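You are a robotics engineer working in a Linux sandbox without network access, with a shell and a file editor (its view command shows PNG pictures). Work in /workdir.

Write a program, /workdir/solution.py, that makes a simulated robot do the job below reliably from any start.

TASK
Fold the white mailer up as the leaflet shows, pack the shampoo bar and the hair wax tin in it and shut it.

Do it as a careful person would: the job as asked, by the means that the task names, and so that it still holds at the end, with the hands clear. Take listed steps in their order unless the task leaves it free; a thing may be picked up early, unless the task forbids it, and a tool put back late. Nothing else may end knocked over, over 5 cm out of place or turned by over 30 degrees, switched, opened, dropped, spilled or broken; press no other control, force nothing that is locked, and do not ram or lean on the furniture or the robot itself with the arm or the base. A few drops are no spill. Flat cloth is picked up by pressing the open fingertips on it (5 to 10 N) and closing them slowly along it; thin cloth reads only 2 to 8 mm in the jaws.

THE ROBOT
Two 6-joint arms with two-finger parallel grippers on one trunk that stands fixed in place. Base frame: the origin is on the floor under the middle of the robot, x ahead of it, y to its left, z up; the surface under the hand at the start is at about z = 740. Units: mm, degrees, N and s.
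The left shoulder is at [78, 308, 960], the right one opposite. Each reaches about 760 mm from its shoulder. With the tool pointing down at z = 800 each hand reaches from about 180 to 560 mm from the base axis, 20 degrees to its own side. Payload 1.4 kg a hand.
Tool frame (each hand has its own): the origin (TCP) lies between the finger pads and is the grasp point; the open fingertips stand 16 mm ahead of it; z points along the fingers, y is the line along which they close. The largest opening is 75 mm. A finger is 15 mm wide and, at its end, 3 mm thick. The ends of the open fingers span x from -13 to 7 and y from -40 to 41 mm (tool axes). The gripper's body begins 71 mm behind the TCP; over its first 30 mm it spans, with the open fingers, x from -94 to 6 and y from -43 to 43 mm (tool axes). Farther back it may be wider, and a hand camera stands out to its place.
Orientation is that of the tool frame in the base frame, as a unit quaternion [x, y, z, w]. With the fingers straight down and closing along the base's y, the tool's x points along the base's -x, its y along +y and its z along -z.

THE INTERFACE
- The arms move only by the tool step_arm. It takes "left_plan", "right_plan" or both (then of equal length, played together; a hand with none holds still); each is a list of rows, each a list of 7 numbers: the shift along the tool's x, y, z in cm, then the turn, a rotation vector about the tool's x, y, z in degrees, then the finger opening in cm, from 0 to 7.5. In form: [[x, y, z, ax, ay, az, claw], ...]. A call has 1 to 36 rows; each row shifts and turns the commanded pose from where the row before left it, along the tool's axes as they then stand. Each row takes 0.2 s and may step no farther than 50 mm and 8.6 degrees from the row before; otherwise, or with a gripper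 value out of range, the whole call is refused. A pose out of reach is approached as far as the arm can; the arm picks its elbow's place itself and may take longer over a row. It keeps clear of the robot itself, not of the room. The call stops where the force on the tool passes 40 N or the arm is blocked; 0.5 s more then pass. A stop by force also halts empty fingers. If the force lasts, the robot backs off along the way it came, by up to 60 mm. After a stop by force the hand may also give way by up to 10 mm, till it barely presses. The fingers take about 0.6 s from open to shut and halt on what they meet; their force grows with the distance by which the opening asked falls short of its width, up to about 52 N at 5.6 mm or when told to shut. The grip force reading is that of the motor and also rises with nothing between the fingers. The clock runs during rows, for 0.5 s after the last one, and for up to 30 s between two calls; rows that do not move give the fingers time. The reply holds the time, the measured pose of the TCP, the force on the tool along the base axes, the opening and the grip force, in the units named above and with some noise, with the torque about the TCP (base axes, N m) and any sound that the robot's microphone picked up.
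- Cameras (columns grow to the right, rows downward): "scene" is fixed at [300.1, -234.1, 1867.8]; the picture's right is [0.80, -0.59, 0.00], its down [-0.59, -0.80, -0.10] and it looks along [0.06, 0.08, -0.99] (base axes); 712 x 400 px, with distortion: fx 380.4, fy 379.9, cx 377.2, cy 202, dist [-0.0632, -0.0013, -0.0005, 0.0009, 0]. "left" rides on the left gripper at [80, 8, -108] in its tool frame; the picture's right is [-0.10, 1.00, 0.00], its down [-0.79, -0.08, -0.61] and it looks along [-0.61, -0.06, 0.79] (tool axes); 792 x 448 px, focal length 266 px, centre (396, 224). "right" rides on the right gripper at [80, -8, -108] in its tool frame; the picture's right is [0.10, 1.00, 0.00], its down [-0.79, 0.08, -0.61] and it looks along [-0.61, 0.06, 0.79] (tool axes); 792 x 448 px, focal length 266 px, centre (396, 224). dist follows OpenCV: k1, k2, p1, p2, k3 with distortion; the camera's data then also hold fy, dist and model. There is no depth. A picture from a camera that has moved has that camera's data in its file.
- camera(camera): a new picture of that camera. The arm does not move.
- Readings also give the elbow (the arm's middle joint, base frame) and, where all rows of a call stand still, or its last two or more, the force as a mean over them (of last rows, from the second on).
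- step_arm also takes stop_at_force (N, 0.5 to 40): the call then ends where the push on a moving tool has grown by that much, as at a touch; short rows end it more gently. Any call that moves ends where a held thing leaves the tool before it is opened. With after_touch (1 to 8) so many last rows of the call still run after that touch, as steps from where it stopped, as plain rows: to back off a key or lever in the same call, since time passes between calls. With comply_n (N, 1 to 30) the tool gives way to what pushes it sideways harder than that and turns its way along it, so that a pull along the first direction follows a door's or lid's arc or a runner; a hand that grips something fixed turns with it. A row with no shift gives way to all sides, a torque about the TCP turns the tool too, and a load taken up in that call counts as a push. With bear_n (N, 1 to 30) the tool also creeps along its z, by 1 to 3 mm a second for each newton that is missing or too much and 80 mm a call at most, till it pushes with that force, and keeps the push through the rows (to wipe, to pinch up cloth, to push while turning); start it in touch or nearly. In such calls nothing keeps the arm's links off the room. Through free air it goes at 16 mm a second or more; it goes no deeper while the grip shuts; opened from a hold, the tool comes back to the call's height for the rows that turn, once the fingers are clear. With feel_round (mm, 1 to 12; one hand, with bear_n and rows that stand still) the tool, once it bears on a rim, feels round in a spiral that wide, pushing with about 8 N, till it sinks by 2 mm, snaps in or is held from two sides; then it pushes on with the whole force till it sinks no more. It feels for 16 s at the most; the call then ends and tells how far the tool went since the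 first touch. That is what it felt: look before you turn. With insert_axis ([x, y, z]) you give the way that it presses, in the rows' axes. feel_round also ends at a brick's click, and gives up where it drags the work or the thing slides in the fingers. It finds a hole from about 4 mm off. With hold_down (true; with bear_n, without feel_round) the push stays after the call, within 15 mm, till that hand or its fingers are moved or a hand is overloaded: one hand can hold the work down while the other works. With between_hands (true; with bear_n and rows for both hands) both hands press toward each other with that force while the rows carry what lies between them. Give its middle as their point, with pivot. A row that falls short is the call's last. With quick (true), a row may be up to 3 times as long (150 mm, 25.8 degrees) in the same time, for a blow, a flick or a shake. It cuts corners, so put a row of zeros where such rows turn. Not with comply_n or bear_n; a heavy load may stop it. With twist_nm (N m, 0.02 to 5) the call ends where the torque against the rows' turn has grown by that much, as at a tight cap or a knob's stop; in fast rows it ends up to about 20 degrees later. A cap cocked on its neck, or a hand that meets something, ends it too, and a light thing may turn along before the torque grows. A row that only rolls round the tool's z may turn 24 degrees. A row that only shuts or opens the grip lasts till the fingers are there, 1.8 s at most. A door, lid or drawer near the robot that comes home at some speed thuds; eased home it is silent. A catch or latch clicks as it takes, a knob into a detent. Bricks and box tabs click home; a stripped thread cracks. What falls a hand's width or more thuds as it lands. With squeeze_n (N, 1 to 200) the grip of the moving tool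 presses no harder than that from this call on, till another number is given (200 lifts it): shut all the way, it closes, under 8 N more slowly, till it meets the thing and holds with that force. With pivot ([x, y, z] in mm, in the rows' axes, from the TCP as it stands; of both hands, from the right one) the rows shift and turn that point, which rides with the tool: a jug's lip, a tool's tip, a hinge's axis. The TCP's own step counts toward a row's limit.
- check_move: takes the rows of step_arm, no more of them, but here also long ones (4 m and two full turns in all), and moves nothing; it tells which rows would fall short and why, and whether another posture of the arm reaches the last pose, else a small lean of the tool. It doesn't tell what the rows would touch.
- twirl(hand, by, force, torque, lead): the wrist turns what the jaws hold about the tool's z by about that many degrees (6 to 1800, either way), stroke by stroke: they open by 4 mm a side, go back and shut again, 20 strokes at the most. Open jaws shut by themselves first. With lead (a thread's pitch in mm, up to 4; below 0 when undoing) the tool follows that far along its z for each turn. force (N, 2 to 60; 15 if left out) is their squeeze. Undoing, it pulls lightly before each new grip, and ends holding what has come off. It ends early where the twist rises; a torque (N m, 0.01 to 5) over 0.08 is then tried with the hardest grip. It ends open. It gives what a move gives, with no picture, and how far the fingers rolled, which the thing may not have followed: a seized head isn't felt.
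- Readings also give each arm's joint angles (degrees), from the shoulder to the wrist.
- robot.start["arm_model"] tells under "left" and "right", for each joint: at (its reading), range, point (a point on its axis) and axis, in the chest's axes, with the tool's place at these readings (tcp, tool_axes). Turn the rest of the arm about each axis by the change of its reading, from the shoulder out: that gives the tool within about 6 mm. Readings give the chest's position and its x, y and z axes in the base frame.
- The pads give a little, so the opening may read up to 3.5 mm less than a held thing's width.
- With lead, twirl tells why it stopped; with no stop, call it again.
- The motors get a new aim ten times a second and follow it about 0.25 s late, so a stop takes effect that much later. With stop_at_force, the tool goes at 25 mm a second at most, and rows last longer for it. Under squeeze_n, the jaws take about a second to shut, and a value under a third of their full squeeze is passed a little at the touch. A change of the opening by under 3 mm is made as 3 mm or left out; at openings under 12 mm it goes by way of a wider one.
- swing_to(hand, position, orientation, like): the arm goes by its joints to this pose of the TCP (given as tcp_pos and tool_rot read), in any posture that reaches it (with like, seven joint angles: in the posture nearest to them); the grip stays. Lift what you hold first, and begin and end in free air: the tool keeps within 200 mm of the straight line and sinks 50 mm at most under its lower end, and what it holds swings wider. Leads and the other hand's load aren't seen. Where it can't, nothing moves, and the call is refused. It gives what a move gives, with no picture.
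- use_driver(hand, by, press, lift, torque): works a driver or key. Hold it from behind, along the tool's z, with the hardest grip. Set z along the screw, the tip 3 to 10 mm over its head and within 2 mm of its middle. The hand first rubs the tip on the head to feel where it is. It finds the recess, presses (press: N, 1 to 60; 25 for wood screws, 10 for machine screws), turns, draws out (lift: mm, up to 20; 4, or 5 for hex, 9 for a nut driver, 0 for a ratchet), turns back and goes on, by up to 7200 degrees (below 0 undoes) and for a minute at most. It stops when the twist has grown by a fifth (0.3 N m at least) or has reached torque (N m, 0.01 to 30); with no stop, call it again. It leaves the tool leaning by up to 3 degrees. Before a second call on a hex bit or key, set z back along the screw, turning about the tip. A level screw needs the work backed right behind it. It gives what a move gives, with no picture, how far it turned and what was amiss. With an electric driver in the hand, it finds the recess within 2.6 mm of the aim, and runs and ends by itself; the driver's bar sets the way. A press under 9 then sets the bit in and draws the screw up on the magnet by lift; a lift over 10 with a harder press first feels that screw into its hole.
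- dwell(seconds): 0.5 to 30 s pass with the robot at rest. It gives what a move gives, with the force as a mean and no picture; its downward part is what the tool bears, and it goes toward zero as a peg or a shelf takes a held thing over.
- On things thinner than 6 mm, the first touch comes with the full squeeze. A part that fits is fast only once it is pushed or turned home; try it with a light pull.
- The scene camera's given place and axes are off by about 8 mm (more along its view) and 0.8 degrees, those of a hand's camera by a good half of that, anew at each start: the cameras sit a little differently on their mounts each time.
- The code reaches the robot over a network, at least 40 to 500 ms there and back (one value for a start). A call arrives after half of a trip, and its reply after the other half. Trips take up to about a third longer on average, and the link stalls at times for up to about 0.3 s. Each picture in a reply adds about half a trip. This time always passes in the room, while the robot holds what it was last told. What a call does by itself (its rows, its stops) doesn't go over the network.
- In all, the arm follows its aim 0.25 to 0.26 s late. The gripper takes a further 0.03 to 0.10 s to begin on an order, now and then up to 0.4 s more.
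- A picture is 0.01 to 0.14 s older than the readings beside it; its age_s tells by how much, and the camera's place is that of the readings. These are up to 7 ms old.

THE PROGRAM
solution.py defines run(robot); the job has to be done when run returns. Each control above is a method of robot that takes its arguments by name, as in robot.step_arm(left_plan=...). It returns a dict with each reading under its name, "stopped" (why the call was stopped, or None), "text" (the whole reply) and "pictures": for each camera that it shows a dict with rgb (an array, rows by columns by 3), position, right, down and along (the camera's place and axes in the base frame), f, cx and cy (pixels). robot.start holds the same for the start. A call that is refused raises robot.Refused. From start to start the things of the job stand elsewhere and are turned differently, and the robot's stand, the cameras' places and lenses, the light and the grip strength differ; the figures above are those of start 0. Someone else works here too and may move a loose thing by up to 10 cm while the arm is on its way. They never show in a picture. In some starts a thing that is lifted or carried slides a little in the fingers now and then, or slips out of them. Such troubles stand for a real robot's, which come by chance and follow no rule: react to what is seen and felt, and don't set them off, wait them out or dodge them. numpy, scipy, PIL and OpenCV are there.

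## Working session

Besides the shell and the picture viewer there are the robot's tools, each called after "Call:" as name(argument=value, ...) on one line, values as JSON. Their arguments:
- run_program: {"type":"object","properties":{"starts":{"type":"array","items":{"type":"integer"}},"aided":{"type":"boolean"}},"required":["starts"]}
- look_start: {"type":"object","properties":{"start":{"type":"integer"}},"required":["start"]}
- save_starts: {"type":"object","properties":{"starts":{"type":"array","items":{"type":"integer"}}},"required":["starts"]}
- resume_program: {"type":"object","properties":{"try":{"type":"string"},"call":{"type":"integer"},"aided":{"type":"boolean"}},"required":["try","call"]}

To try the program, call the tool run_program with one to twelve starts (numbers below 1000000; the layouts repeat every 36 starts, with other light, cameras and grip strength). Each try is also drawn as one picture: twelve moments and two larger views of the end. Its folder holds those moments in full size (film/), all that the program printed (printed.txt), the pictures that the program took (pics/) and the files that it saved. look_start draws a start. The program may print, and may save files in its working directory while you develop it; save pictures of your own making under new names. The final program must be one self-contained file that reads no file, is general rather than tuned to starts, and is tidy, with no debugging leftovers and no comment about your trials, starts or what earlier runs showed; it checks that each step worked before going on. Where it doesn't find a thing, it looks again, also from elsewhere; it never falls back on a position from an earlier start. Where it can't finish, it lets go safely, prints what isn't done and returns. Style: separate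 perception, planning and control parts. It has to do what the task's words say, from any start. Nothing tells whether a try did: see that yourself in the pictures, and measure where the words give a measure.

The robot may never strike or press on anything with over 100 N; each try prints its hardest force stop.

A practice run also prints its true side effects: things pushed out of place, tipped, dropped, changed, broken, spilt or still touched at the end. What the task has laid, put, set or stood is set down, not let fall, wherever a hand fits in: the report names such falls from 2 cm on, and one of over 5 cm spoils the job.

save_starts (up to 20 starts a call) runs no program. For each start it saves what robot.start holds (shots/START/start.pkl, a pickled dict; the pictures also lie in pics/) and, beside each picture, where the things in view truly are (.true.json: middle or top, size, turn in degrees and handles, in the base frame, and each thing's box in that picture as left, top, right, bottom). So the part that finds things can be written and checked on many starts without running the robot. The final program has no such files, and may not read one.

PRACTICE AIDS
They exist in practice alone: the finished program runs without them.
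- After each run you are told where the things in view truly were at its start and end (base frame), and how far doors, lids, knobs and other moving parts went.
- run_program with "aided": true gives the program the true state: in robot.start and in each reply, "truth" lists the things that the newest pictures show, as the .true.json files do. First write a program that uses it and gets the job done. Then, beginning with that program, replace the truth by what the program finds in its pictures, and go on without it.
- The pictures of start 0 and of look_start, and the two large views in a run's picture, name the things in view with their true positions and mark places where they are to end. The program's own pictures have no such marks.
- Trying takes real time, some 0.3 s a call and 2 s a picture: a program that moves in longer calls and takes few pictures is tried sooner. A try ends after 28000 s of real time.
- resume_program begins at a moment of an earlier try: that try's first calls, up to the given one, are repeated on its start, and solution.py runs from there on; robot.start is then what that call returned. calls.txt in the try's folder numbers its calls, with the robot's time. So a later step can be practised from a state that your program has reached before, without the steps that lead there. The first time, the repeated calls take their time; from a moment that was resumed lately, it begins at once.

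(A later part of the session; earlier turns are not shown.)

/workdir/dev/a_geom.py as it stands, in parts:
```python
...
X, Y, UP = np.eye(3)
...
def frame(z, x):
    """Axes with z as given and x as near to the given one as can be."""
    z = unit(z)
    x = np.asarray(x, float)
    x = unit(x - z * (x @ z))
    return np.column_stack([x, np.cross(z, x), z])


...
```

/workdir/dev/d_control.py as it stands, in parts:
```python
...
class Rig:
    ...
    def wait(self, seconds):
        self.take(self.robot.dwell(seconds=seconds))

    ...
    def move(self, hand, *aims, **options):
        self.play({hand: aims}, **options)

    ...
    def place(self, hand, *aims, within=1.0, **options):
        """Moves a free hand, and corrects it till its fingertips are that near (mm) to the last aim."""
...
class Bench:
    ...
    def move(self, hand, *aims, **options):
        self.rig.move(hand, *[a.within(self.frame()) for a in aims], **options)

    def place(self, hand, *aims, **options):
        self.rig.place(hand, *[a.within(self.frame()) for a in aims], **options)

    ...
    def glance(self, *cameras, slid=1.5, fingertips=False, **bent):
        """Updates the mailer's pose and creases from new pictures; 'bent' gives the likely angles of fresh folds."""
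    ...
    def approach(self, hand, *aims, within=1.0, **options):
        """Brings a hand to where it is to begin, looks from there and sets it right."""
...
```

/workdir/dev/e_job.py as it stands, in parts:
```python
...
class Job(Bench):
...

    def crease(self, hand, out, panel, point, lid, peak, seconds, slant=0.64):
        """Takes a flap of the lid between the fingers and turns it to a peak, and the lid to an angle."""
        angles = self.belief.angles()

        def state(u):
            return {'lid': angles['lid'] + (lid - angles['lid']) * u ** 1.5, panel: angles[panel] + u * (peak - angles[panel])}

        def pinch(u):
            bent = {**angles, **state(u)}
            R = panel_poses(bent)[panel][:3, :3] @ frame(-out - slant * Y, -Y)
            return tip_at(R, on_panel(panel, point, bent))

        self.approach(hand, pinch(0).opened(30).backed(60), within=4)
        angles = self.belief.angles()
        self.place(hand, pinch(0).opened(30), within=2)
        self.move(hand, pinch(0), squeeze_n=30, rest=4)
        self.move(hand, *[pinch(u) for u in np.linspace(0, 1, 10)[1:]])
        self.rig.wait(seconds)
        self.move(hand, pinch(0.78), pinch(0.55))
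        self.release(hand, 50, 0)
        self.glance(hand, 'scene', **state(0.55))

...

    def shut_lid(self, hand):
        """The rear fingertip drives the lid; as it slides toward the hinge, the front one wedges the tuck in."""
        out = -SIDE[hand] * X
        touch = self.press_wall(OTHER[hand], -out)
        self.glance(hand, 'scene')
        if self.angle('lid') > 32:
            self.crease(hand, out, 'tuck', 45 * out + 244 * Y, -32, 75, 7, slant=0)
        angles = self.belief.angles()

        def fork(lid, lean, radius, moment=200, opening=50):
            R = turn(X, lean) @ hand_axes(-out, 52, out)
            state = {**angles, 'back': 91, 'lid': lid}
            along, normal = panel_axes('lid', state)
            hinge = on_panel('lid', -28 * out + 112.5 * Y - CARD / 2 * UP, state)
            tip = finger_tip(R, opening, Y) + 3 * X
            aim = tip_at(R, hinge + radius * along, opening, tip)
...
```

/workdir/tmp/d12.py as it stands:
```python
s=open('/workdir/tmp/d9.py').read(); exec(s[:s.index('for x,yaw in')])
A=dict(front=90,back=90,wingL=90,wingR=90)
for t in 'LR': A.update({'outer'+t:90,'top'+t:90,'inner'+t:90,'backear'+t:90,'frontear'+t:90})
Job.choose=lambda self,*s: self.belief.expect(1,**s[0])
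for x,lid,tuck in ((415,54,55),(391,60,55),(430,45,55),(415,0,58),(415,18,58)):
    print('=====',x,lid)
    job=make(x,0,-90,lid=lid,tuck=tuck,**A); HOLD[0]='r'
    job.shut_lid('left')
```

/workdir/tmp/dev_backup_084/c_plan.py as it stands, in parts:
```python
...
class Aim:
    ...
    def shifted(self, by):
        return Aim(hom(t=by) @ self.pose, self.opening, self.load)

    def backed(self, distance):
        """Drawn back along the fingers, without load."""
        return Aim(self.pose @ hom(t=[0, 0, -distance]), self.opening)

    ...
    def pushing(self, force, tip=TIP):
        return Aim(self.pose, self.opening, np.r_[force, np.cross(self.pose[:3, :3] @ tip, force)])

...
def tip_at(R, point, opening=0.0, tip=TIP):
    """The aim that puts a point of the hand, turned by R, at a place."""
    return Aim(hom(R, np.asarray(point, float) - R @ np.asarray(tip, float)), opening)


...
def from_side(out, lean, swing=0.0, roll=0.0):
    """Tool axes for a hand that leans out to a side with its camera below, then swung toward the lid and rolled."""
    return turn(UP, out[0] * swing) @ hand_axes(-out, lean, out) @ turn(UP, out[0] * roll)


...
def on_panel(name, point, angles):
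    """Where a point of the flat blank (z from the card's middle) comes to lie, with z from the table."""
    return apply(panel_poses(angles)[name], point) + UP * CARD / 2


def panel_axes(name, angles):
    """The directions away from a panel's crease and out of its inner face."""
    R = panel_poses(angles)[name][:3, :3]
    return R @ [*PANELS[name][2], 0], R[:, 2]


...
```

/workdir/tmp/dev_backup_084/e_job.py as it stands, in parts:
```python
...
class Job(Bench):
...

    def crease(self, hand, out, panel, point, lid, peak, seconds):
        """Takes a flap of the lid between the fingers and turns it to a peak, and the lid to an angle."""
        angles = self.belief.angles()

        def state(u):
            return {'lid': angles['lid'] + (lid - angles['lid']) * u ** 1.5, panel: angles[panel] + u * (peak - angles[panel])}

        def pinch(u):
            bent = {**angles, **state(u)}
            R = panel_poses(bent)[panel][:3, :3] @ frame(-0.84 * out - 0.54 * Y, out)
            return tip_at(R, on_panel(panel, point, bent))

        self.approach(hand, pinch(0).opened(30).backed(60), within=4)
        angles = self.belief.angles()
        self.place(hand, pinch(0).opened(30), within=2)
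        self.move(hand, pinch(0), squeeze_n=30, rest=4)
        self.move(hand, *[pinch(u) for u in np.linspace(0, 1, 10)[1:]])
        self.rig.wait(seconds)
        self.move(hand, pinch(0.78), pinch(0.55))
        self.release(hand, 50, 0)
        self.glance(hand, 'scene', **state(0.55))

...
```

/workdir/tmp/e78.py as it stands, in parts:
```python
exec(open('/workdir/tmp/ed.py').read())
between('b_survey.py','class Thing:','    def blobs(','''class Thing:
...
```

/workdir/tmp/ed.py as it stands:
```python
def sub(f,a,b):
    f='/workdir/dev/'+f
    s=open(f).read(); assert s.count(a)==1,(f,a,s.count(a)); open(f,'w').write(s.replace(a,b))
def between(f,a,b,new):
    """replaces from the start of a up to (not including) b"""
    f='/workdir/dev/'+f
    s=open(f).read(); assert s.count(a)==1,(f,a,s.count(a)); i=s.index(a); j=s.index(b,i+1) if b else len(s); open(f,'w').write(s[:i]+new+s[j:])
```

```bash
cd /workdir && cat dev/a_geom.py dev/c_plan.py
```

```text
"""Folds a roll-end mailer from its flat blank, packs two things in it and shuts it, with two arms."""
import contextlib
import copy
import re
from functools import partial

import cv2
import numpy as np
from scipy.spatial.transform import Rotation

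HANDS = ('left', 'right')
CAMERAS = ('scene', *HANDS)
OTHER = {'left': 'right', 'right': 'left'}
SIDE = {'left': 1, 'right': -1}
X, Y, UP = np.eye(3)
TIP = np.array([3.0, 0.0, 16.0])


class Trouble(Exception):
    """Something did not go as planned."""


# ---------------------------------------------------------------- geometry

def unit(v):
    v = np.asarray(v, float)
    return v / np.linalg.norm(v)


def rotv(v):
    """Rotation matrix of a rotation vector (radians)."""
    x, y, z = v
    a = np.sqrt(x * x + y * y + z * z)
    if a < 1e-12:
        return np.eye(3)
    K = np.array([[0, -z, y], [z, 0, -x], [-y, x, 0]]) / a
    return np.eye(3) + np.sin(a) * K + (1 - np.cos(a)) * K @ K


def logr(R):
    """Rotation vector (radians) of a rotation matrix."""
    v = np.array([R[2, 1] - R[1, 2], R[0, 2] - R[2, 0], R[1, 0] - R[0, 1]]) / 2
    s, c = np.linalg.norm(v), (np.trace(R) - 1) / 2
    if c < -0.9:
        return Rotation.from_matrix(R).as_rotvec()
    return v * (np.arctan2(s, c) / s if s > 1e-9 else 1.0)


def turn(axis, degrees):
    return rotv(unit(axis) * np.radians(degrees))


def frame(z, x):
    """Axes with z as given and x as near to the given one as can be."""
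    z = unit(z)
    x = np.asarray(x, float)
    x = unit(x - z * (x @ z))
    return np.column_stack([x, np.cross(z, x), z])


def hom(R=None, t=None):
    T = np.eye(4)
    if R is not None:
        T[:3, :3] = R
    if t is not None:
        T[:3, 3] = t
    return T


def about(axis, degrees, point):
    """The turn about an axis through a point."""
    R = turn(axis, degrees)
    return hom(R, point - R @ point)


def inv(T):
    return hom(T[:3, :3].T, -T[:3, :3].T @ T[:3, 3])


def apply(T, points):
    return np.asarray(points, float) @ T[:3, :3].T + T[:3, 3]


def blend(A, B, u):
    """The pose at the fraction u of the way from A to B."""
    return hom(A[:3, :3] @ rotv(u * logr(A[:3, :3].T @ B[:3, :3])), A[:3, 3] + u * (B[:3, 3] - A[:3, 3]))


def apart(A, B):
    """Distance (mm) and angle (degrees) between two poses."""
    return np.linalg.norm(A[:3, 3] - B[:3, 3]), np.degrees(np.linalg.norm(logr(A[:3, :3].T @ B[:3, :3])))


def wrap(degrees):
    return (degrees + 180) % 360 - 180


def yaw_of(T):
    return np.degrees(np.arctan2(T[1, 0], T[0, 0]))


def inside(outline, xy):
    """Which of the points lie in the polygon."""
    P = np.asarray(outline, float)
    Q = np.roll(P, -1, 0)
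    x, y = xy[..., 0, None], xy[..., 1, None]
    dy = np.where(Q[:, 1] == P[:, 1], 1e-9, Q[:, 1] - P[:, 1])
    crossed = ((P[:, 1] > y) != (Q[:, 1] > y)) & (x < P[:, 0] + (y - P[:, 1]) * (Q[:, 0] - P[:, 0]) / dy)
    return crossed.sum(-1) % 2 == 1


# ---------------------------------------------------------------- the mailer
# Its frame: origin in the middle of the floor panel, x to its right, y toward the lid, z up.

CARD = 3.0
TABLE = 740.0


def level_pose(x, y, yaw):
    return hom(turn(UP, yaw), [x, y, TABLE])


def mirror(points):
    return [(-x, y) for x, y in points][::-1]


def arc(cx, cy, r, first, last, n=5):
    return [(cx + r * np.cos(a), cy + r * np.sin(a)) for a in np.radians(np.linspace(first, last, n))]


def panel_table():
    """name -> (parent, a point of its crease, direction away from the crease, outline), on the flat blank."""
    tuck = [(67.5, 212)] + arc(50.5, 248.7, 17, 0, 90)
    ear = [(80, 54.8), (124, 54.8), (127.3, 58), (127.3, 95.3), (103, 108.7), (80, 110.5)]
    table = {
        'floor': (None, (0, 0), (0, 1), [(83.2, -51.5), (83.2, 51.5), (-83.2, 51.5), (-83.2, -51.5)]),
        'front': ('floor', (0, -51.5), (0, -1),
                  [(-80, -51.5), (-80, -112)] + arc(0, -112, 9.5, 180, 0) + [(80, -112), (80, -51.5)]),
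        'back': ('floor', (0, 51.5), (0, 1), [(80, 51.5), (80, 112.5), (-80, 112.5), (-80, 51.5)]),
        'lid': ('back', (0, 112.5), (0, 1), [(72.1, 112.5), (72.1, 212), (-72.1, 212), (-72.1, 112.5)]),
        'tuck': ('lid', (0, 212), (0, 1), tuck + mirror(tuck)),
    }
    sides = {
        'outer': ('floor', 83.2, [(83.2, -53), (144.3, -53), (144.3, 53), (83.2, 53)]),
        'top': ('outer', 144.3, [(144.3, -49), (151.1, -49), (151.1, 49), (144.3, 49)]),
        'inner': ('top', 151.1, [(151.1, -49), (209.8, -46), (209.8, 46), (151.1, 49)]),
        'backear': ('back', 80, ear),
        'frontear': ('front', 80, [(x, -y) for x, y in ear][::-1]),
        'wing': ('lid', 72.1, [(72.1, 114.5), (85, 117.8), (97, 124.5), (110, 137.5), (123.5, 156),
                               (123.5, 187.5), (72.1, 204)]),
    }
    for tag, s in (('R', 1), ('L', -1)):
        for name, (parent, x, outline) in sides.items():
            table[name + tag] = (parent + tag if parent in sides else parent, (s * x, 0), (s, 0),
                                 outline if s > 0 else mirror(outline))
    return table


PANELS = panel_table()
NAMES = list(PANELS)
FOLDS = NAMES[1:]


def panel_poses(angles):
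    """Pose of each panel in the mailer's frame, for crease angles in degrees."""
    poses = {'floor': np.eye(4)}
    for name in FOLDS:
        parent, point, out, _ = PANELS[name]
        R = turn((out[1], -out[0], 0), angles.get(name, 0))
        c = np.array([*point, 0.0])
        poses[name] = poses[parent] @ hom(R, c - R @ c)
    return poses


def side_wall(side):
    """The panels that make up the left or the right wall."""
    return [name + side[0].upper() for name in ('outer', 'top', 'inner', 'backear', 'frontear')]


def carried_by(name):
    """The panel and all that hang on it."""
    return [name] + [m for child in FOLDS if PANELS[child][0] == name for m in carried_by(child)]


# ---------------------------------------------------------------- the arms

def slab(x0, x1, y0, y1, z):
    return [(x, y, z) for x in (x0, x1) for y in (y0, y1)]


def hand_hulls(hand, opening):
    """Corners of convex pieces that make up a hand, in its tool frame."""
    cuts = [slab(-1, 7, 0, 1.6, 16), slab(-21, 7, 0, 6, -10), slab(-40, 7, 0, 16, -32),
            slab(-62, 7, 0, 23, -47), slab(-90, 7, 0, 23, -53), slab(-90, 7, 0, 23, -70)]
    hulls = [(np.array(a + b) + [0, opening / 2, 0]) * [1, s, 1] for s in (1, -1) for a, b in zip(cuts, cuts[1:])]
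    hulls.append(np.array(slab(-94, 7, -43, 43, -62) + slab(-94, 7, -43, 43, -95)))
    hulls.append(np.array([(x, y, z) for x, y in arc(-44, 0, 33, 0, 315, 8) for z in (-95, -200)]))
    y = 8 if hand == 'left' else -8
    hulls.append(np.array(slab(-15, 80, y - 7, y + 7, -112) + slab(-15, 80, y - 7, y + 7, -128)))
    hulls.append(np.array(slab(72, 104, y - 15, y + 15, -102) + slab(72, 104, y - 15, y + 15, -134)))
    return [h.astype(float) for h in hulls]


def camera_mount(hand):
    s = 1 if hand == 'left' else -1
    return hom(frame([-0.6092, -0.0596 * s, 0.7908], [-0.0974 * s, 0.9952, 0]), [79.8, 7.8 * s, -108.2])


class Chain:
    """Kinematics of one arm; angles in radians, without the joint that does not move."""
    MOVING = [0, 1, 3, 4, 5, 6]
    STRETCHED = np.radians(22)

    def __init__(self, start, hand):
        model = start['arm_model'][hand]
        chest = np.array(start['chest position'], float)
        self.at = np.radians(model['at'])[self.MOVING]
        self.limits = np.radians(model['range'])[self.MOVING]
        self.limits[2, 0] = self.STRETCHED
        self.points = np.array(model['point'])[self.MOVING] + chest
        self.axes = np.array([unit(a) for a in np.array(model['axis'])[self.MOVING]])
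        x, _, z = model['tool_axes']
        self.tool = hom(frame(z, x), np.array(model['tcp']) + chest)

    def links(self, q):
        """Pose of the tool, and a point and the direction of each joint's axis."""
        R, t = np.eye(3), np.zeros(3)
        points, axes = np.empty((6, 3)), np.empty((6, 3))
        for i in range(6):
            points[i], axes[i] = R @ self.points[i] + t, R @ self.axes[i]
            R = R @ rotv(self.axes[i] * (q[i] - self.at[i]))
            t = points[i] - R @ self.points[i]
        return hom(R, t) @ self.tool, points, axes

    def forward(self, q):
        return self.links(q)[0]

    def jacobian(self, q):
        T, points, axes = self.links(q)
        return np.vstack([np.cross(axes, T[:3, 3] - points).T, axes.T])

    def solve(self, goal, q, steps=40):
        """Joint angles for a pose, from a guess, and what is left of the error (mm)."""
        for _ in range(steps):
            T, points, axes = self.links(q)
            e = np.r_[goal[:3, 3] - T[:3, 3], 200 * logr(goal[:3, :3] @ T[:3, :3].T)]
            if e @ e < 0.01:
                break
            J = np.vstack([np.cross(axes, T[:3, 3] - points).T, 200 * axes.T])
            dq = np.linalg.solve(J.T @ J + 25 * np.eye(6), J.T @ e)
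            q = np.clip(q + dq * min(1, 0.3 / np.abs(dq).max()), *self.limits.T)
        return q, np.linalg.norm(e)

    def rods(self, q):
        """Wrist and forearm as rods with round ends: both ends and the radius."""
        _, points, axes = self.links(q)
        motor = points[4] + 15 * axes[4]
        return [(points[4], motor + 10 * axes[4], 36), (motor, points[3], 32), (points[3], points[2], 36)]

    def margin(self, q):
        """Degrees that are left to the nearest joint limit."""
        return np.degrees(min((q - self.limits[:, 0]).min(), (self.limits[:, 1] - q).min()))


class Reading:
    """What a reply tells about one arm."""

    def __init__(self, reply, hand):
        self.pose = hom(Rotation.from_quat(reply[hand + '_tool_rot']).as_matrix(), reply[hand + '_tcp_pos'])
        self.q = np.radians(reply[hand + '_joint angles'])[Chain.MOVING]
        self.opening = float(reply[hand + '_gripper_width'])
        self.force = np.array(reply[hand + '_force'], float)


# ---------------------------------------------------------------- planning
# Aims are made in the mailer's frame, with z counted from the table.

class Aim:
    """Where a hand is to be, how wide, and the load that it is to put on what it touches (N, N mm at the TCP)."""

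    def __init__(self, pose, opening, load=None):
        self.pose, self.opening = pose, opening
        self.load = np.zeros(6) if load is None else load

    def toward(self, other, u):
        return Aim(blend(self.pose, other.pose, u), self.opening + u * (other.opening - self.opening),
                   self.load + u * (other.load - self.load))

    def shifted(self, by):
        return Aim(hom(t=by) @ self.pose, self.opening, self.load)

    def backed(self, distance):
        """Drawn back along the fingers, without load."""
        return Aim(self.pose @ hom(t=[0, 0, -distance]), self.opening)

    def opened(self, opening):
        return Aim(self.pose, opening, self.load)

    def pushing(self, force, tip=TIP):
        return Aim(self.pose, self.opening, np.r_[force, np.cross(self.pose[:3, :3] @ tip, force)])

    def within(self, T):
        """This aim, given in the frame T, in the frame that T is given in."""
        return Aim(T @ self.pose, self.opening, (self.load.reshape(2, 3) @ T[:3, :3].T).ravel())


def tip_at(R, point, opening=0.0, tip=TIP):
    """The aim that puts a point of the hand, turned by R, at a place."""
    return Aim(hom(R, np.asarray(point, float) - R @ np.asarray(tip, float)), opening)


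def leaning(toward, degrees):
    """Direction of fingers that point down and lean with their tips toward a level direction."""
    a = np.radians(degrees)
    return unit([*toward[:2], 0]) * np.sin(a) - UP * np.cos(a)


def hand_axes(toward, degrees, camera):
    """Tool axes for fingers that lean with their tips toward a level direction, the camera on the given side."""
    return frame(leaning(toward, degrees), camera)


def from_side(out, lean, swing=0.0, roll=0.0):
    """Tool axes for a hand that leans out to a side with its camera below, then swung toward the lid and rolled."""
    return turn(UP, out[0] * swing) @ hand_axes(-out, lean, out) @ turn(UP, out[0] * roll)


def over_lid(near):
    """The way by which a hand comes over the raised lid from behind it, with its camera toward 'near'."""
    return [tip_at(hand_axes(-near, 40, near), 20 * near + [0, y, 238]) for y in (140, 70, 0)]


def finger_tip(R, opening, side):
    """The end of the finger that lies toward a side, in the tool frame."""
    return TIP + [0, np.copysign(opening / 2, R[:, 1] @ side), 0]


def on_panel(name, point, angles):
    """Where a point of the flat blank (z from the card's middle) comes to lie, with z from the table."""
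    return apply(panel_poses(angles)[name], point) + UP * CARD / 2


def panel_axes(name, angles):
    """The directions away from a panel's crease and out of its inner face."""
    R = panel_poses(angles)[name][:3, :3]
    return R @ [*PANELS[name][2], 0], R[:, 2]


class Stroke:
    """The way of a fingertip that pushes a panel round its crease from outside."""
    STANDOFF = 3.0

    def __init__(self, panel, radius, offset, axes, angles, yielding=lambda angle: {}):
        """The tip is 'radius' from the crease and 'offset' along it. For each angle 'axes' gives the tool's
        axes and 'yielding' the angles of other creases that give way."""
        self.panel, self.radius, self.axes, self.angles, self.yielding = panel, radius, axes, dict(angles), yielding
        _, point, out, _ = PANELS[panel]
        self.hinge = np.array([*point, 0.0]) + offset * np.abs([out[1], out[0], 0])
        self.point = self.hinge + radius * np.array([*out, 0]) - UP * self.STANDOFF

    def state(self, angle):
        return {**self.angles, **self.yielding(angle), self.panel: angle}

    def aim(self, angle, moment=0.0):
        state = self.state(angle)
        aim = tip_at(self.axes(angle), on_panel(self.panel, self.point, state))
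        return aim.pushing(panel_axes(self.panel, state)[1] * moment / self.radius)

    def aims(self, first, last, first_moment=0.0, last_moment=0.0):
        n = int(abs(last - first) / 8) + 2
        return [self.aim(*v) for v in np.linspace([first, first_moment], [last, last_moment], n)[1:]]

    def angle_at(self, tip, near):
        """The panel's angle, somewhere near the given one, when the fingertip is at this place."""
        out, normal = panel_axes(self.panel, self.state(near))
        arm = tip - on_panel(self.panel, self.hinge, self.state(near))
        return near + np.degrees(np.arctan2(arm @ normal, arm @ out) + self.STANDOFF / self.radius)


def outward(chain, point):
    """The level direction and the distance from an arm's base to a point."""
    way = np.array([*(np.asarray(point)[:2] - chain.points[0, :2]), 0])
    return unit(way), np.linalg.norm(way)


def from_above(chain, point, opening=0.0, lean=0.0, tilt=0.0, spin=0.0):
    """An easy aim for a point of the base frame: the farther and higher, the more the fingers lean outward."""
    out, far = outward(chain, point)
    R = hand_axes(out, np.clip((far - 400) / 5 + (point[2] - TABLE) / 10 + lean, -12, 38), -out)
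    return tip_at(turn(out, tilt) @ R @ turn(UP, spin), point, opening)


def overlook(chain, hand, target, short, height, lean=0.0, tilt=0.0, spin=0.0):
    """An aim from which a hand's camera sees a place on the table."""
    out, far = outward(chain, target)
    point = chain.points[0] * [1, 1, 0] + out * np.clip(far - short, 290, 490) + (TABLE + height) * UP
    return from_above(chain, point, 75, lean, SIDE[hand] * tilt, SIDE[hand] * spin)


def room_for(chain, hand, poses):
    """For poses that follow one another: the degrees left to a joint's end, or 0 where it can't be."""
    out = outward(chain, poses[0][:3, 3])[0]
    q = np.radians([0, 30, 90, 60, 90, 0])
    q[0] = np.arctan2(out[1], out[0]) * np.sign(chain.axes[0, 2])
    q[5] = np.clip(-logr(chain.forward(q)[:3, :3].T @ poses[0][:3, :3])[2], *chain.limits[5])
    body, rooms = np.vstack(hand_hulls(hand, 0)[-3:]), []
    for pose in poses:
        q, short = chain.solve(pose, q)
        x, _, z = apply(pose, body).T
        rooms.append(0 if short > 1 or ((x < 195) & (z < 960)).any() else chain.margin(q))
    return np.array(rooms)


BLANK_MIDDLE = np.array([0.0, 50.0, 0.0])
PRESS_POINTS = np.array([(s * x, y, CARD) for s in (1, -1) for x, y in
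                         [(180, 0), (115, 0), (100, 82), (100, -80), (40, -82), (95, 165), (35, 238), (35, 160)]])


def blank_between(now, goal, u):
    """The mailer's frame part way to a goal, turning about the middle of the blank."""
    return blend(now @ hom(t=BLANK_MIDDLE), goal @ hom(t=BLANK_MIDDLE), u) @ hom(t=-BLANK_MIDDLE)


def plan_drag(chains, now, goal, near_edge):
    """The frames through which two fingertips can slide the flat blank toward a goal, and each hand's track."""
    frames = [blank_between(now, goal, u) for u in np.linspace(0, 1, 11)]
    tracks = np.stack([apply(T, PRESS_POINTS) for T in frames], 1)
    rooms, arms = {}, {}
    for hand, chain in chains.items():
        rooms[hand] = np.array([room_for(chain, hand, [from_above(chain, p).pose for p in track]) for track in tracks])
        rooms[hand] *= tracks[..., 0] > near_edge + 25
        out = np.array([[outward(chain, p)[0] for p in track] for track in tracks])
        arms[hand] = tracks[:, :, None] + out[:, :, None] * np.array([-200, -150, -100, -50, 0, 45, 90])[:, None]
    options = []
    for i, j in np.ndindex(len(tracks), len(tracks)):
        gap = np.linalg.norm(arms['left'][i][:, :, None] - arms['right'][j][:, None], axis=-1).min((1, 2))
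        span = np.linalg.norm(PRESS_POINTS[i] - PRESS_POINTS[j])
        room = np.minimum(rooms['left'][i], rooms['right'][j])
        n = np.cumprod((room > 9) & (gap > 130) & (tracks[i, :, 1] - tracks[j, :, 1] > 90) & (span > 180)).sum()
        options.append((n + min(room[:n].min(), 25) / 100 + min(span, 320) / 1000 if n else 0, n, i, j))
    _, n, i, j = max(options)
    if n < 2:
        raise Trouble('the blank is out of reach')
    return frames[:n], {'left': tracks[i, :n], 'right': tracks[j, :n]}


def grip_at(place, heading, lean, tilt=0.0, ground=TABLE):
    """The grip across a thing that lies on the table, with the fingers leaning toward a heading (degrees)."""
    along = turn(UP, heading)[:, 0]
    return tip_at(turn(along, tilt) @ hand_axes(along, lean, -along), [*place[:2], ground + 5], 75)


def aside(hand, lean, tilt):
    """The grip at a spot out of the way, where a thing can be set down with this lean of the fingers."""
    return grip_at((min(480, 460 + 4 * lean), SIDE[hand] * 460), 0, lean, tilt)


def plan_grip(chain, hand, thing, place, leans):
    """The heading, lean and tilt that leave the arm most room at a thing, or None."""
    options = []
    for heading in place[2] + np.array(thing.headings):
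        if abs(wrap(heading)) > 135:
            continue
        for lean in leans:
            for tilt in (0, 8, -8):
                grip = grip_at(place, heading, lean, tilt)
                room = room_for(chain, hand, [grip.backed(55).pose, grip.pose, grip.shifted(25 * UP).pose]).min()
                if room > 6:
                    options.append((min(room, 25) - abs(tilt) - abs(lean - 20) / 10 - abs(wrap(heading)) / 90, heading, lean, tilt))
                    break
    return max(options)[1:] if options else None


def plan_tow(chain, hand, thing, place):
    """The aim that puts the shut fingers on top of a thing, and the way that they are to tow it."""
    way = 70 * unit([420 - place[0], SIDE[hand] * 420 - place[1], 0])
    top = np.array([*place[:2], TABLE + thing.height]) + 10 * unit(way)
    stances = [(0, 0, 0), (0, 25, 0), (0, 42, 0), (30 * SIDE[hand], 42, 0), (90, 0, 30), (-90, 0, -30)]
    touches = [tip_at(grip_at(top, *stance).pose[:3, :3], top) for stance in stances]
    rooms = [room_for(chain, hand, [t.shifted(by).pose for by in (70 * UP, 0 * UP, way, way + 70 * UP)]).min() for t in touches]
    if max(rooms) < 4:
        raise Trouble(f'the {thing.name} is out of reach')
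    return touches[np.argmax(rooms)], way
```

```bash
cd /workdir && cat tmp/d9.py dev/dry.py dev/y_dev.py dev/z_dev.py dev/dbg.py mk.sh final.sh
```

```text
exec(open('/workdir/dev/dry.py').read())
import sys
LOW=[]
_ag=all_gaps
def all_gaps(rig,T,q,w,M,angles,hands):
    for h in hands:
        P=apply(T[h],hand_model(h,w[h])[0][::20]); 
        P=np.vstack([P]+[p-r*UP for p,r in rod_points(rig.chains[h].rods(q[h]))])
        LOW.append(P[P[:,2]<TABLE+32])
    return _ag(rig,T,q,w,M,angles,hands)
def low(tag):
    P=np.vstack(LOW); print('LOW',tag,ints(P.min(0)[:2]),ints(P.max(0)[:2])); LOW.clear()
def glance(self,*cams,slid=0,fingertips=False,**bent):
    self.belief.expect(1,**bent)
    if 'lid' in bent and bent['lid']==5: self.belief.expect(1,lid=6)
Job.glance=glance
for x,yaw in ((351,179),(393,179),(425,1)):
    print('=====',x,yaw)
    job=make(x,0,yaw); job.near_edge=x-150; job.leaflet=x+225
    job.raise_back(); low('back'); job.raise_front(); low('front'); job.face_front(); low('turn')
"""Kinematic dry run: prints the smallest joint margin and gaps for every play."""
import sys, pickle; sys.path.insert(0, '/workdir/tmp/dry')
import solution as S
from solution import *
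def seg(P, a, b):
    d = b - a; u = np.clip((P - a) @ d / (d @ d), 0, 1)
    return np.linalg.norm(P - a - u[:, None] * d, axis=1)
def rod_points(rods): return [(a + np.linspace(0, 1, 12)[:, None] * (b - a), r) for a, b, r in rods]
_G2 = {n: np.vstack([g[::5], EDGE_AT[EDGE_PANEL == NAMES.index(n)]]) for n, g in S._G.items()}
def all_gaps(rig, T, q, w, M, angles, hands):
    out = {}
    PP = panel_poses(angles); pts = {n: apply(M, apply(PP[n], _G2[n]) + [0, 0, 1.5]) for n in NAMES}
    rods = {h: rig.chains[h].rods(q[h]) for h in HANDS}
    cloud = {h: apply(T[h], hand_model(h, w[h])[0][::6]) for h in HANDS}
    for h in hands:
        c = h[0] + ':'
        for n, P in pts.items():
            if np.linalg.norm(P - apply(T[h], [-20, 0, -80]), axis=1).min() < 150:
                d, a, i = hand_dist(h, T[h], w[h], P); out[c + a + '-' + n] = d - 1.5
            out[c + 'rod-' + n] = min((seg(P, a, b) - r).min() for a, b, r in rods[h]) - 1.5
        part = hand_model(h, w[h])[1][::6]
        out[c + 'body-table'] = cloud[h][part >= 10, 2].min() - TABLE
        box = lambda P: np.linalg.norm(np.maximum(0, np.c_[P[:, 0] - 175, 795 - P[:, 2], P[:, 2] - 925]), axis=1).min()
        out[c + 'beam'] = min([box(cloud[h])] + [box(P) - r for P, r in rod_points(rods[h])]) - 5
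    if np.linalg.norm(T['left'][:3, 3] - T['right'][:3, 3]) < 420:
        d, a, i = hand_dist('left', T['left'], w['left'], cloud['right']); out['HANDS ' + a + '-' + PARTS[hand_model('right', w['right'])[1][::6][i]]] = d - 10
        out['RODS'] = min([(seg(cloud[o], a, b) - r).min() for h, o in (HANDS, HANDS[::-1]) for a, b, r in rods[h]] + [(seg(P, a, b) - r - r2).min() for a, b, r in rods['left'] for P, r2 in rod_points(rods['right'])]) - 10
    return out
_aim = Stroke.aim
def aim2(self, angle, moment=0.0):
    a = _aim(self, angle, moment); a.state = self.state(angle); return a
Stroke.aim = aim2
_within = Aim.within
def within2(self, T):
    a = _within(self, T)
    if hasattr(self, 'state'): a.state = self.state
    return a
Aim.within = within2
HOLD = ['r']
class Fake:
    n = 0; t = 0
    def __init__(s, start): s.start = start; s.truth = []
    def dwell(s, **k): pass
class DryRig(Rig):
    limit = 6; quiet = False
    def tool(self, h):
        return self.arms[h].aim.pose if self.arms[h].aim else Rig.tool(self, h)
    def wait(self, s): pass
    def place(self, hand, *aims, within=1.0, **o): return self.move(hand, *aims, **o)
    def play(self, paths, step=20, swing=6, **o):
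        import inspect
        names = [f.function for f in inspect.stack()[1:9] if f.function not in ('move', 'place', 'play', 'travel', 'approach', 'carry', 'park')]
        line = [f.lineno for f in inspect.stack()[1:9] if f.function not in ('move', 'place', 'play', 'travel', 'approach', 'carry', 'park')][0]
        M = Mf(self); worst = {}; mar = (999,)
        for k, goals in enumerate(zip(*paths.values())):
            begin = {h: self.arms[h].aim for h in paths}
            n = max(1, int(max(max(apart(begin[h].pose, g.pose)[0] / 20, apart(begin[h].pose, g.pose)[1] / 10) for h, g in zip(paths, goals))))
            for i in range(n):
                st = self.belief.angles()
                for h, g in zip(paths, goals):
                    a = begin[h].toward(g, (i + 1) / n); c = self.chains[h]
                    q, short = c.solve(a.pose, self.arms[h].q); self.arms[h].q = q; self.arms[h].aim = a
                    qc = q + c.jacobian(q).T @ a.load / Arm.STIFFNESS
                    m = np.degrees(np.minimum(qc - c.limits[:, 0], c.limits[:, 1] - qc)); mar = min(mar, (m.min() - short, h[0], int(m.argmin()) + 1, k))
                    if hasattr(g, 'state'):
                        s0 = getattr(begin[h], 'state', g.state)
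                        st.update({p: s0.get(p, v) + (v - s0.get(p, v)) * (i + 1) / n for p, v in g.state.items()})
                        if i == n - 1: a.state = g.state
                if not self.quiet:
                    G = all_gaps(self, {h: self.arms[h].aim.pose for h in HANDS}, {h: self.arms[h].q for h in HANDS}, {h: self.arms[h].aim.opening for h in HANDS}, M, st, HANDS if any(hasattr(g, 'state') for g in goals) else paths)
                    for key, d in G.items():
                        if d < self.limit and d < worst.get(key, (99,))[0]: worst[key] = (d, k)
        self.worst_margin = min(getattr(self, 'worst_margin', (999,)), (*mar, names[0] + ':%d' % line))
        if not self.quiet:
            txt = ' '.join('%s %.0f@%d' % (key, *v) for key, v in sorted(worst.items(), key=lambda kv: kv[1]) if not ('f0' in key and v[0] > -3.5) and not (key[2:4] in ('f1','f2','f4') and key[0] == HOLD[0] and key.endswith(('earR', 'front'))))
            if txt or mar[0] < 15: print('%-22s' % ('/'.join(names[:2][::-1]) + ':%d' % line), 'margin %.0f %s j%d@%d |' % mar, txt)
        return True
def make(x, y, yaw, start=26, **angles):
    rig = DryRig(Fake(pickle.load(open('/workdir/shots/%d/start.pkl' % start, 'rb'))))
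    rig.belief.move_box(level_pose(x, y, yaw), 1, 1); rig.belief.expect(1, **angles)
    job = Job(rig); rig.quiet = True; job.park(*HANDS); rig.quiet = False
    return job
S.log = lambda *a, **k: None
def glance(self, *cams, slid=0, fingertips=False, **bent):
    self.belief.expect(1, **bent)
Job.glance = glance
def follow(self, hand, *aims, **k): self.move(hand, *aims)
Job.follow = follow

# ================================================================ DEV HARNESS
import pickle, os, time, glob, json, sys, traceback
LOGF = open('log.txt', 'w') if '/runs/' in os.getcwd() else None
def log(*a):
    print(*a, file=LOGF, flush=True)
np.set_printoptions(suppress=True, precision=1, linewidth=200)
class Spy:
    def __init__(s, robot, n=0):
        s._r = robot; s.n = n; s.start = robot.start; s.Refused = robot.Refused; s.truth = robot.start.get('truth', []); s.t = 0; s.last = robot.start
        s.txt = open('texts.txt', 'w'); s.told = {}; s.known = {}
    def __getattr__(s, name):
        f = getattr(s._r, name)
        def g(**kw):
            r = f(**kw); s.n += 1
            print(s.n, name, {k: (len(v) if k.endswith('plan') else v) for k, v in kw.items()}, '\n', r['text'], file=s.txt, flush=True)
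            if r.get('truth'): s.truth = r['truth']
            if 't' in r: s.t = r['t']; s.last = r
            s.reply = r
            for l in r['text'].split('\n'):
                if 'heard' in l: log('   **', s.n, l)
            return r
        return g
SHORT = {'front wall':'front','back wall':'back','lid':'lid','tuck flap':'tuck'}
for w, c in (('right','R'),('left','L')):
    SHORT.update({w+' outer wall':'outer'+c, w+' wall top':'top'+c, w+' inner wall':'inner'+c, w+' back ear':'backear'+c, w+' front ear':'frontear'+c, w+' lid wing':'wing'+c})
def truth_of(spy):
    ang = {}; box = None
    for t in spy.truth:
        n = t['name'].replace('white mailer', '').strip()
        if n == '': box = (*t['centre'], t['yaw'], t['tilt'])
        elif n in SHORT: ang[SHORT[n]] = t['now']
    return box, ang
def items_of(spy):
    return {t['name'].split()[-1]: (*t['centre'], t['yaw'], t['tilt']) for t in spy.truth if t['name'] in ('shampoo bar', 'hair wax tin')}
def nm(n): return n.replace('frontear', 'fe').replace('backear', 'be')
def ints(v): return '[' + ' '.join('%.0f' % a for a in v) + ']'
def changes(spy):
    """truth that has changed since it was last told"""
    box, ang = truth_of(spy); out = []
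    for k, v in [('box', box), *items_of(spy).items()]:
        if v and (k not in spy.told or np.abs(np.subtract(v, spy.told[k])).max() >= 2):
            spy.told[k] = v; out.append(k + ints(v))
    for k, v in ang.items():
        if abs(v - spy.told.get(k, 0)) >= 2.5:
            spy.told[k] = v; out.append('%s=%.0f' % (nm(k), v))
    return ' '.join(out)
def errors(rig):
    box, ang = truth_of(rig.robot); B = rig.belief; b = B.x[B.BOX]; A = B.angles()
    s = 'B[%.0f %.0f %.0f]' % (*b[:2], wrap(np.degrees(b[5])))
    if box: s += ' err[%.1f %.1f %.1f]' % (b[0] - box[0], b[1] - box[1], wrap(np.degrees(b[5]) - box[3]))
    return s + ' ' + ' '.join('%s=%.0f/%.0f' % (nm(k), A[k], ang[k]) for k in ang if abs(A[k] - ang[k]) > 3.5)
def caller(skip=('move', 'place', 'play', 'travel', 'logged_play', 'logged_glance', 'logged_sight', 'park', 'carry', 'approach')):
    f = sys._getframe(1); names = []
    while f and len(names) < 1:
        if f.f_code.co_name not in skip: names.append('%s:%d' % (f.f_code.co_name, f.f_lineno))
        f = f.f_back
    return names[0]
def Mf(rig): return rig.belief.frame()
from scipy.spatial import ConvexHull, cKDTree
def hull_points(H, step=2.5):
    c = ConvexHull(H); P = []
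    for t in H[c.simplices]:
        n = int(max(np.linalg.norm(t - np.roll(t, 1, 0), axis=1)) / step) + 1
        i, j = np.mgrid[:n + 1, :n + 1]; k = i + j <= n
        P.append(t[0] + np.outer(i[k] / n, t[1] - t[0]) + np.outer(j[k] / n, t[2] - t[0]))
    P = np.vstack(P); return P[np.unique(np.round(P / (step * 0.7)), axis=0, return_index=True)[1]], c.equations
_HC = {}
def hand_model(h, w):
    k = (h, round(w))
    if k not in _HC:
        parts = [hull_points(H) for H in hand_hulls(h, w)]
        P = np.vstack([p for p, _ in parts]); _HC[k] = (P, np.concatenate([[i] * len(p) for i, (p, _) in enumerate(parts)]), cKDTree(P), [e for _, e in parts])
    return _HC[k]
PARTS = ['f%d' % i for i in range(5)] * 2 + ['body', 'wrist', 'stalk', 'cam']
def hand_dist(h, T, w, X):
    P, part, tree, EQ = hand_model(h, w)
    Y = apply(inv(T), X); d, j = tree.query(Y)
    near = np.nonzero(d < 25)[0]
    if len(near):
        ins = np.min([(Y[near] @ E[:, :3].T + E[:, 3]).max(1) for E in EQ], 0)
        d[near] = np.where(ins < 0, ins, d[near])
    i = d.argmin()
    return d[i], PARTS[part[j[i]]], i
def hands_gap(TL, wl, TR, wr):
    P, part = hand_model('right', wr)[:2]
    d, a, i = hand_dist('left', TL, wl, apply(TR, P[::5]))
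    return '%.0f %s-%s' % (d, a, PARTS[part[::5][i]])
_G = {n: (lambda g: g[inside(PANELS[n][3], g)])(np.mgrid[-214:215:2.5, -113:267:2.5].reshape(2, -1).T) for n in NAMES}
_G = {n: np.vstack([np.c_[g, np.zeros(len(g))], EDGE_AT[EDGE_PANEL == i]]) for i, (n, g) in enumerate(_G.items())}
def box_gaps(h, T, w, angles, limit=12):
    """T in the mailer frame with z=0 on the table"""
    out = []; PP = panel_poses(angles)
    for n in NAMES:
        d, a, i = hand_dist(h, T, w, apply(PP[n], _G[n]) + [0, 0, 1.5])
        if d - 1.5 < limit: out.append('%s:%s %.0f' % (n, a, d - 1.5))
    P, part = hand_model(h, w)[:2]; z = apply(T, P)[:, 2]; k = part >= 10
    if z[k].min() < 25: out.append('table:%s %.0f' % (PARTS[part[k][z[k].argmin()]], z[k].min()))
    return ' | '.join(out)

_play, _look, _glance, _sight, _attempt = Rig.play, Rig.look, Bench.glance, Job.sight, Job.attempt
def logged_play(rig, paths, *a, **k):
    try:
        return _play(rig, paths, *a, **k)
    except Trouble as t:
        log('   !! STOP', t); raise
    finally:
        M = inv(Mf(rig)); spy = rig.robot; s = ''
        for h in paths:
            r = rig.readings[h]; tip = apply(M @ rig.tool(h), TIP); m = rig.chains[h].margin(r.q)
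            s += ' %s%s d%s F%s w%.0f%s' % (h[0], ints(tip), ints(tip - apply(M @ paths[h][-1].pose, TIP)), ints(M[:3, :3] @ r.force), r.opening, ' MARGIN%.0f' % m if m < 4 else '')
        log('%d t%.0f %s%s | %s' % (spy.n, spy.t, caller(), s, changes(spy)))
def logged_look(rig, cam):
    B = rig.belief.copy(); v = _look(rig, cam); spy = rig.robot
    d = {k: a for k, a in v.__dict__.items() if k not in ('shade', 'cool', 'green')}; d['tint'] = rig.tints[cam]; d['rgb'] = np.clip(d['rgb'], 0, 255).astype('uint8')
    pickle.dump((d, B, truth_of(spy), items_of(spy)), open('v_%03d.pkl' % spy.n, 'wb'))
    return v
def logged_glance(self, *cams, **k):
    spy = self.rig.robot; n = spy.n + 1; fit = None; t = time.process_time()
    try:
        fit = _glance(self, *cams, **k); return fit
    finally:
        log('  G %d-%d %s %s %s %.1fs %s | %s' % (n, spy.n, caller(), ''.join(c[0] for c in cams), '%.2f/%d' % (fit.found.mean() if len(fit.found) else 0, len(fit.found)) if fit else 'FAILED', time.process_time() - t, errors(self.rig), changes(spy)))
        pickle.dump((self.belief, k), open('g_%03d.pkl' % spy.n, 'wb'))
def logged_sight(self, thing, *cams, **k):
    place = _sight(self, thing, *cams, **k); spy = self.rig.robot; t = items_of(spy).get(thing.name.split()[-1])
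    log('  S %d %s %s %s %s true %s' % (spy.n, caller(), thing.name.split()[-1], ''.join(c[0] for c in cams), None if place is None else ints(place), t and ints(t)))
    return place
def logged_attempt(self, what, step, creases):
    rig = self.rig; spy = rig.robot; rig.robot = None
    pickle.dump((self, what), open('ck_%d.pkl' % spy.n, 'wb')); rig.robot = spy
    log('==== %d t%.0f %s' % (spy.n, spy.t, what))
    if what == PLAN.get('stop'): raise SystemExit
    if LIMIT[0] < time.time(): log('time limit'); raise SystemExit
    return _attempt(self, what, step, creases)
_withdraw = Job.break_off
def logged_withdraw(self):
    log('#### TROUBLE', self.rig.robot.n, repr(sys.exc_info()[1])); TROUBLES.append(1)
    if len(TROUBLES) > PLAN.get('troubles', 99): raise SystemExit
    return _withdraw(self)
TROUBLES = []; LIMIT = [time.time() + 1e6]
def hook():
    Rig.play, Rig.look, Bench.glance, Job.sight, Job.attempt, Job.break_off = logged_play, logged_look, logged_glance, logged_sight, logged_attempt, logged_withdraw
PLAN = {}
def run(robot):
    hook(); PLAN.update(json.load(open('/workdir/tmp/plan.json'))); LIMIT[0] = time.time() + 60 * PLAN.get('minutes', 1e4)
    start = os.getcwd().split('start')[-1].split('_')[0]; res = PLAN.get('resume', {}).get(start)
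    if res:
        job, first = pickle.load(open(glob.glob('/workdir/runs/%s*/ck_%d.pkl' % tuple(res))[0], 'rb'))
        job.rig.robot = Spy(robot, res[1])
        job.things = {h: BAR if t == BAR.name else TIN for h, t in job.things.items()}
    else:
        job = Job(Rig(Spy(robot))); first = None
    steps = job.steps()
    if first: steps = steps[[s[0] for s in steps].index(first):]
    try:
        for step in steps:
            if step[0] in PLAN.get('skip', []): continue
            if not job.attempt(*step):
                log('GAVE UP', step[0]); return
        log('DONE', job.rig.robot.t, errors(job.rig)); job.rig.robot.told = {}; log(changes(job.rig.robot))
    except SystemExit:
        log('EXIT')
    except Exception:
        log('CRASH', traceback.format_exc())
Thing.__reduce__ = lambda self: (str, (self.name,))
def draw(B,view,s=1,hands=True,pts=False,flip=True):
    img=cv2.resize(np.clip(view.rgb[:,:,::-1],0,255).astype('uint8'),None,fx=s,fy=s,interpolation=cv2.INTER_CUBIC)
    Tc=B.camera(view)
    def line(a,b,col):
        if a[2]>20 and b[2]>20:
            u=np.clip((view.pixels(np.array([a,b]))+0.5)*s-0.5,-9000,9000)
            cv2.line(img,tuple((u[0]*16).astype(int).tolist()),tuple((u[1]*16).astype(int).tolist()),col,1,cv2.LINE_AA,4)
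    if pts:
        e=Outline(view,Tc,B.box(),B.angles(),B.robot_depth(view,Tc))
        if len(e.uv):
          off,fd=e.match(view,3)
          for u,f,o,g in zip(e.uv,e.core,off,fd):
            cv2.circle(img,tuple((((u+0.5)*s-0.5)*16).astype(int).tolist()),20,((0,200,0) if f else (255,120,0)) if g and abs(o)<1.5 else (0,0,255),-1,cv2.LINE_AA,4)
    else:
      PP=panel_poses(B.angles())
      for n in NAMES:
        T=inv(Tc)@B.box()@PP[n]; P=np.array([[x,y,0] for x,y in PANELS[n][3]],float)
        P[:,2]=1.5*np.sign(inv(T)[2,3]); Y=apply(T,P)
        for a,b in zip(Y,np.roll(Y,-1,0)): line(a,b,(0,0,255))
    if hands:
      for h,r in view.readings.items():
        T=inv(Tc)@B.tool(h,r.pose,r.q)
        for H in hand_hulls(h,r.opening)[:None if h!=view.name else 11]:
            Y=apply(T,H)
            if (Y[:,2]>15).all():
                hull=cv2.convexHull((((view.pixels(Y)+0.5)*s-0.5)*16).astype(np.int32)); cv2.polylines(img,[hull],True,(0,255,255),1,cv2.LINE_AA,4)
    return img[::-1,::-1].copy() if flip and view.name!='scene' else img
def tile(ims,f='tmp/a.png',cols=2,w=1584):
    ims=[cv2.resize(i,(ims[0].shape[1],ims[0].shape[0])) for i in ims]
    while len(ims)%cols: ims.append(np.zeros_like(ims[0]))
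    im=np.vstack([np.hstack(ims[i:i+cols]) for i in range(0,len(ims),cols)])
    s=min(1,w/im.shape[1]); cv2.imwrite(f,cv2.resize(im,None,fx=s,fy=s,interpolation=cv2.INTER_AREA))
#!/bin/sh
cd /workdir; cat dev/head.py dev/a_geom.py dev/b_percept.py dev/b_survey.py dev/c_plan.py dev/d_control.py dev/e_job.py dev/dbg.py dev/y_dev.py dev/z_dev.py "$@" dev/tail.py > solution.py; python3 -m py_compile solution.py
#!/bin/sh
cd /workdir; cat dev/a_geom.py dev/b_percept.py dev/b_survey.py dev/c_plan.py dev/d_control.py dev/e_job.py > solution.py; python3 -m py_compile solution.py; wc -l solution.py
```

```bash
cd /workdir && python3 - <<'E'
exec(open('/workdir/tmp/ed.py').read())
sub('e_job.py',"""            self.crease(hand, out, 'tuck', 45 * out + 244 * Y, -32, 75, 7, slant=0)
""","""            self.reopen_lid(hand, out)
""")
sub('e_job.py',"def crease(self, hand, out, panel, point, lid, peak, seconds, slant=0.64):","def crease(self, hand, out, panel, point, lid, peak, seconds):")
sub('e_job.py',"frame(-out - slant * Y, -Y)","frame(-out - 0.64 * Y, -Y)")
sub('e_job.py',"""    def shut_lid(self, hand):
""","""    def reopen_lid(self, hand, out):
        \"\"\"Lifts the lid by a fingertip under the tuck, and holds it far back so that it stays open.\"\"\"
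        angles = self.belief.angles()

        def under(lid, moment=0.0):
            state = {**angles, 'lid': lid}
            R = from_side(out, 76, -8, min(lid + angles['tuck'], 88))
            aim = tip_at(R, on_panel('tuck', 50 * out + 240 * Y + 4 * UP, state))
            return aim.pushing(-panel_axes('tuck', state)[1] * moment / 85)

        ready = under(angles['lid'] + 6)
        self.approach(hand, ready.backed(110).shifted(30 * UP), ready.backed(50), within=2)
        self.place(hand, ready, within=2)
        self.move(hand, *[under(lid, 250) for lid in np.linspace(angles['lid'] - 8, -50, 12)], step=12)
        self.rig.wait(7)
        self.move(hand, *[under(lid) for lid in (-35, -20, -5, 10, 25)], under(25).backed(70), step=12, free=True)
        self.glance(hand, 'scene', lid=0)

    def shut_lid(self, hand):
""")
E
./dry.sh tmp/d12.py 2>&1 | grep -v follow | cut -c1-260
```

```text
===== 415 54
shut_lid/reopen_lid:1993 margin 12 l j5@0 | 
shut_lid/reopen_lid:1997 margin 14 l j5@5 | 
<module>/shut_lid:2025 margin 15 l j5@0 | 
===== 391 60
shut_lid/reopen_lid:1993 margin 12 l j5@0 | 
shut_lid/reopen_lid:1997 margin 14 l j5@5 | 
===== 430 45
shut_lid/reopen_lid:1993 margin 12 l j5@0 | 
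shut_lid/reopen_lid:1997 margin 14 l j5@5 | 
<module>/shut_lid:2025 margin 15 l j5@0 | 
===== 415 0
===== 415 18
```

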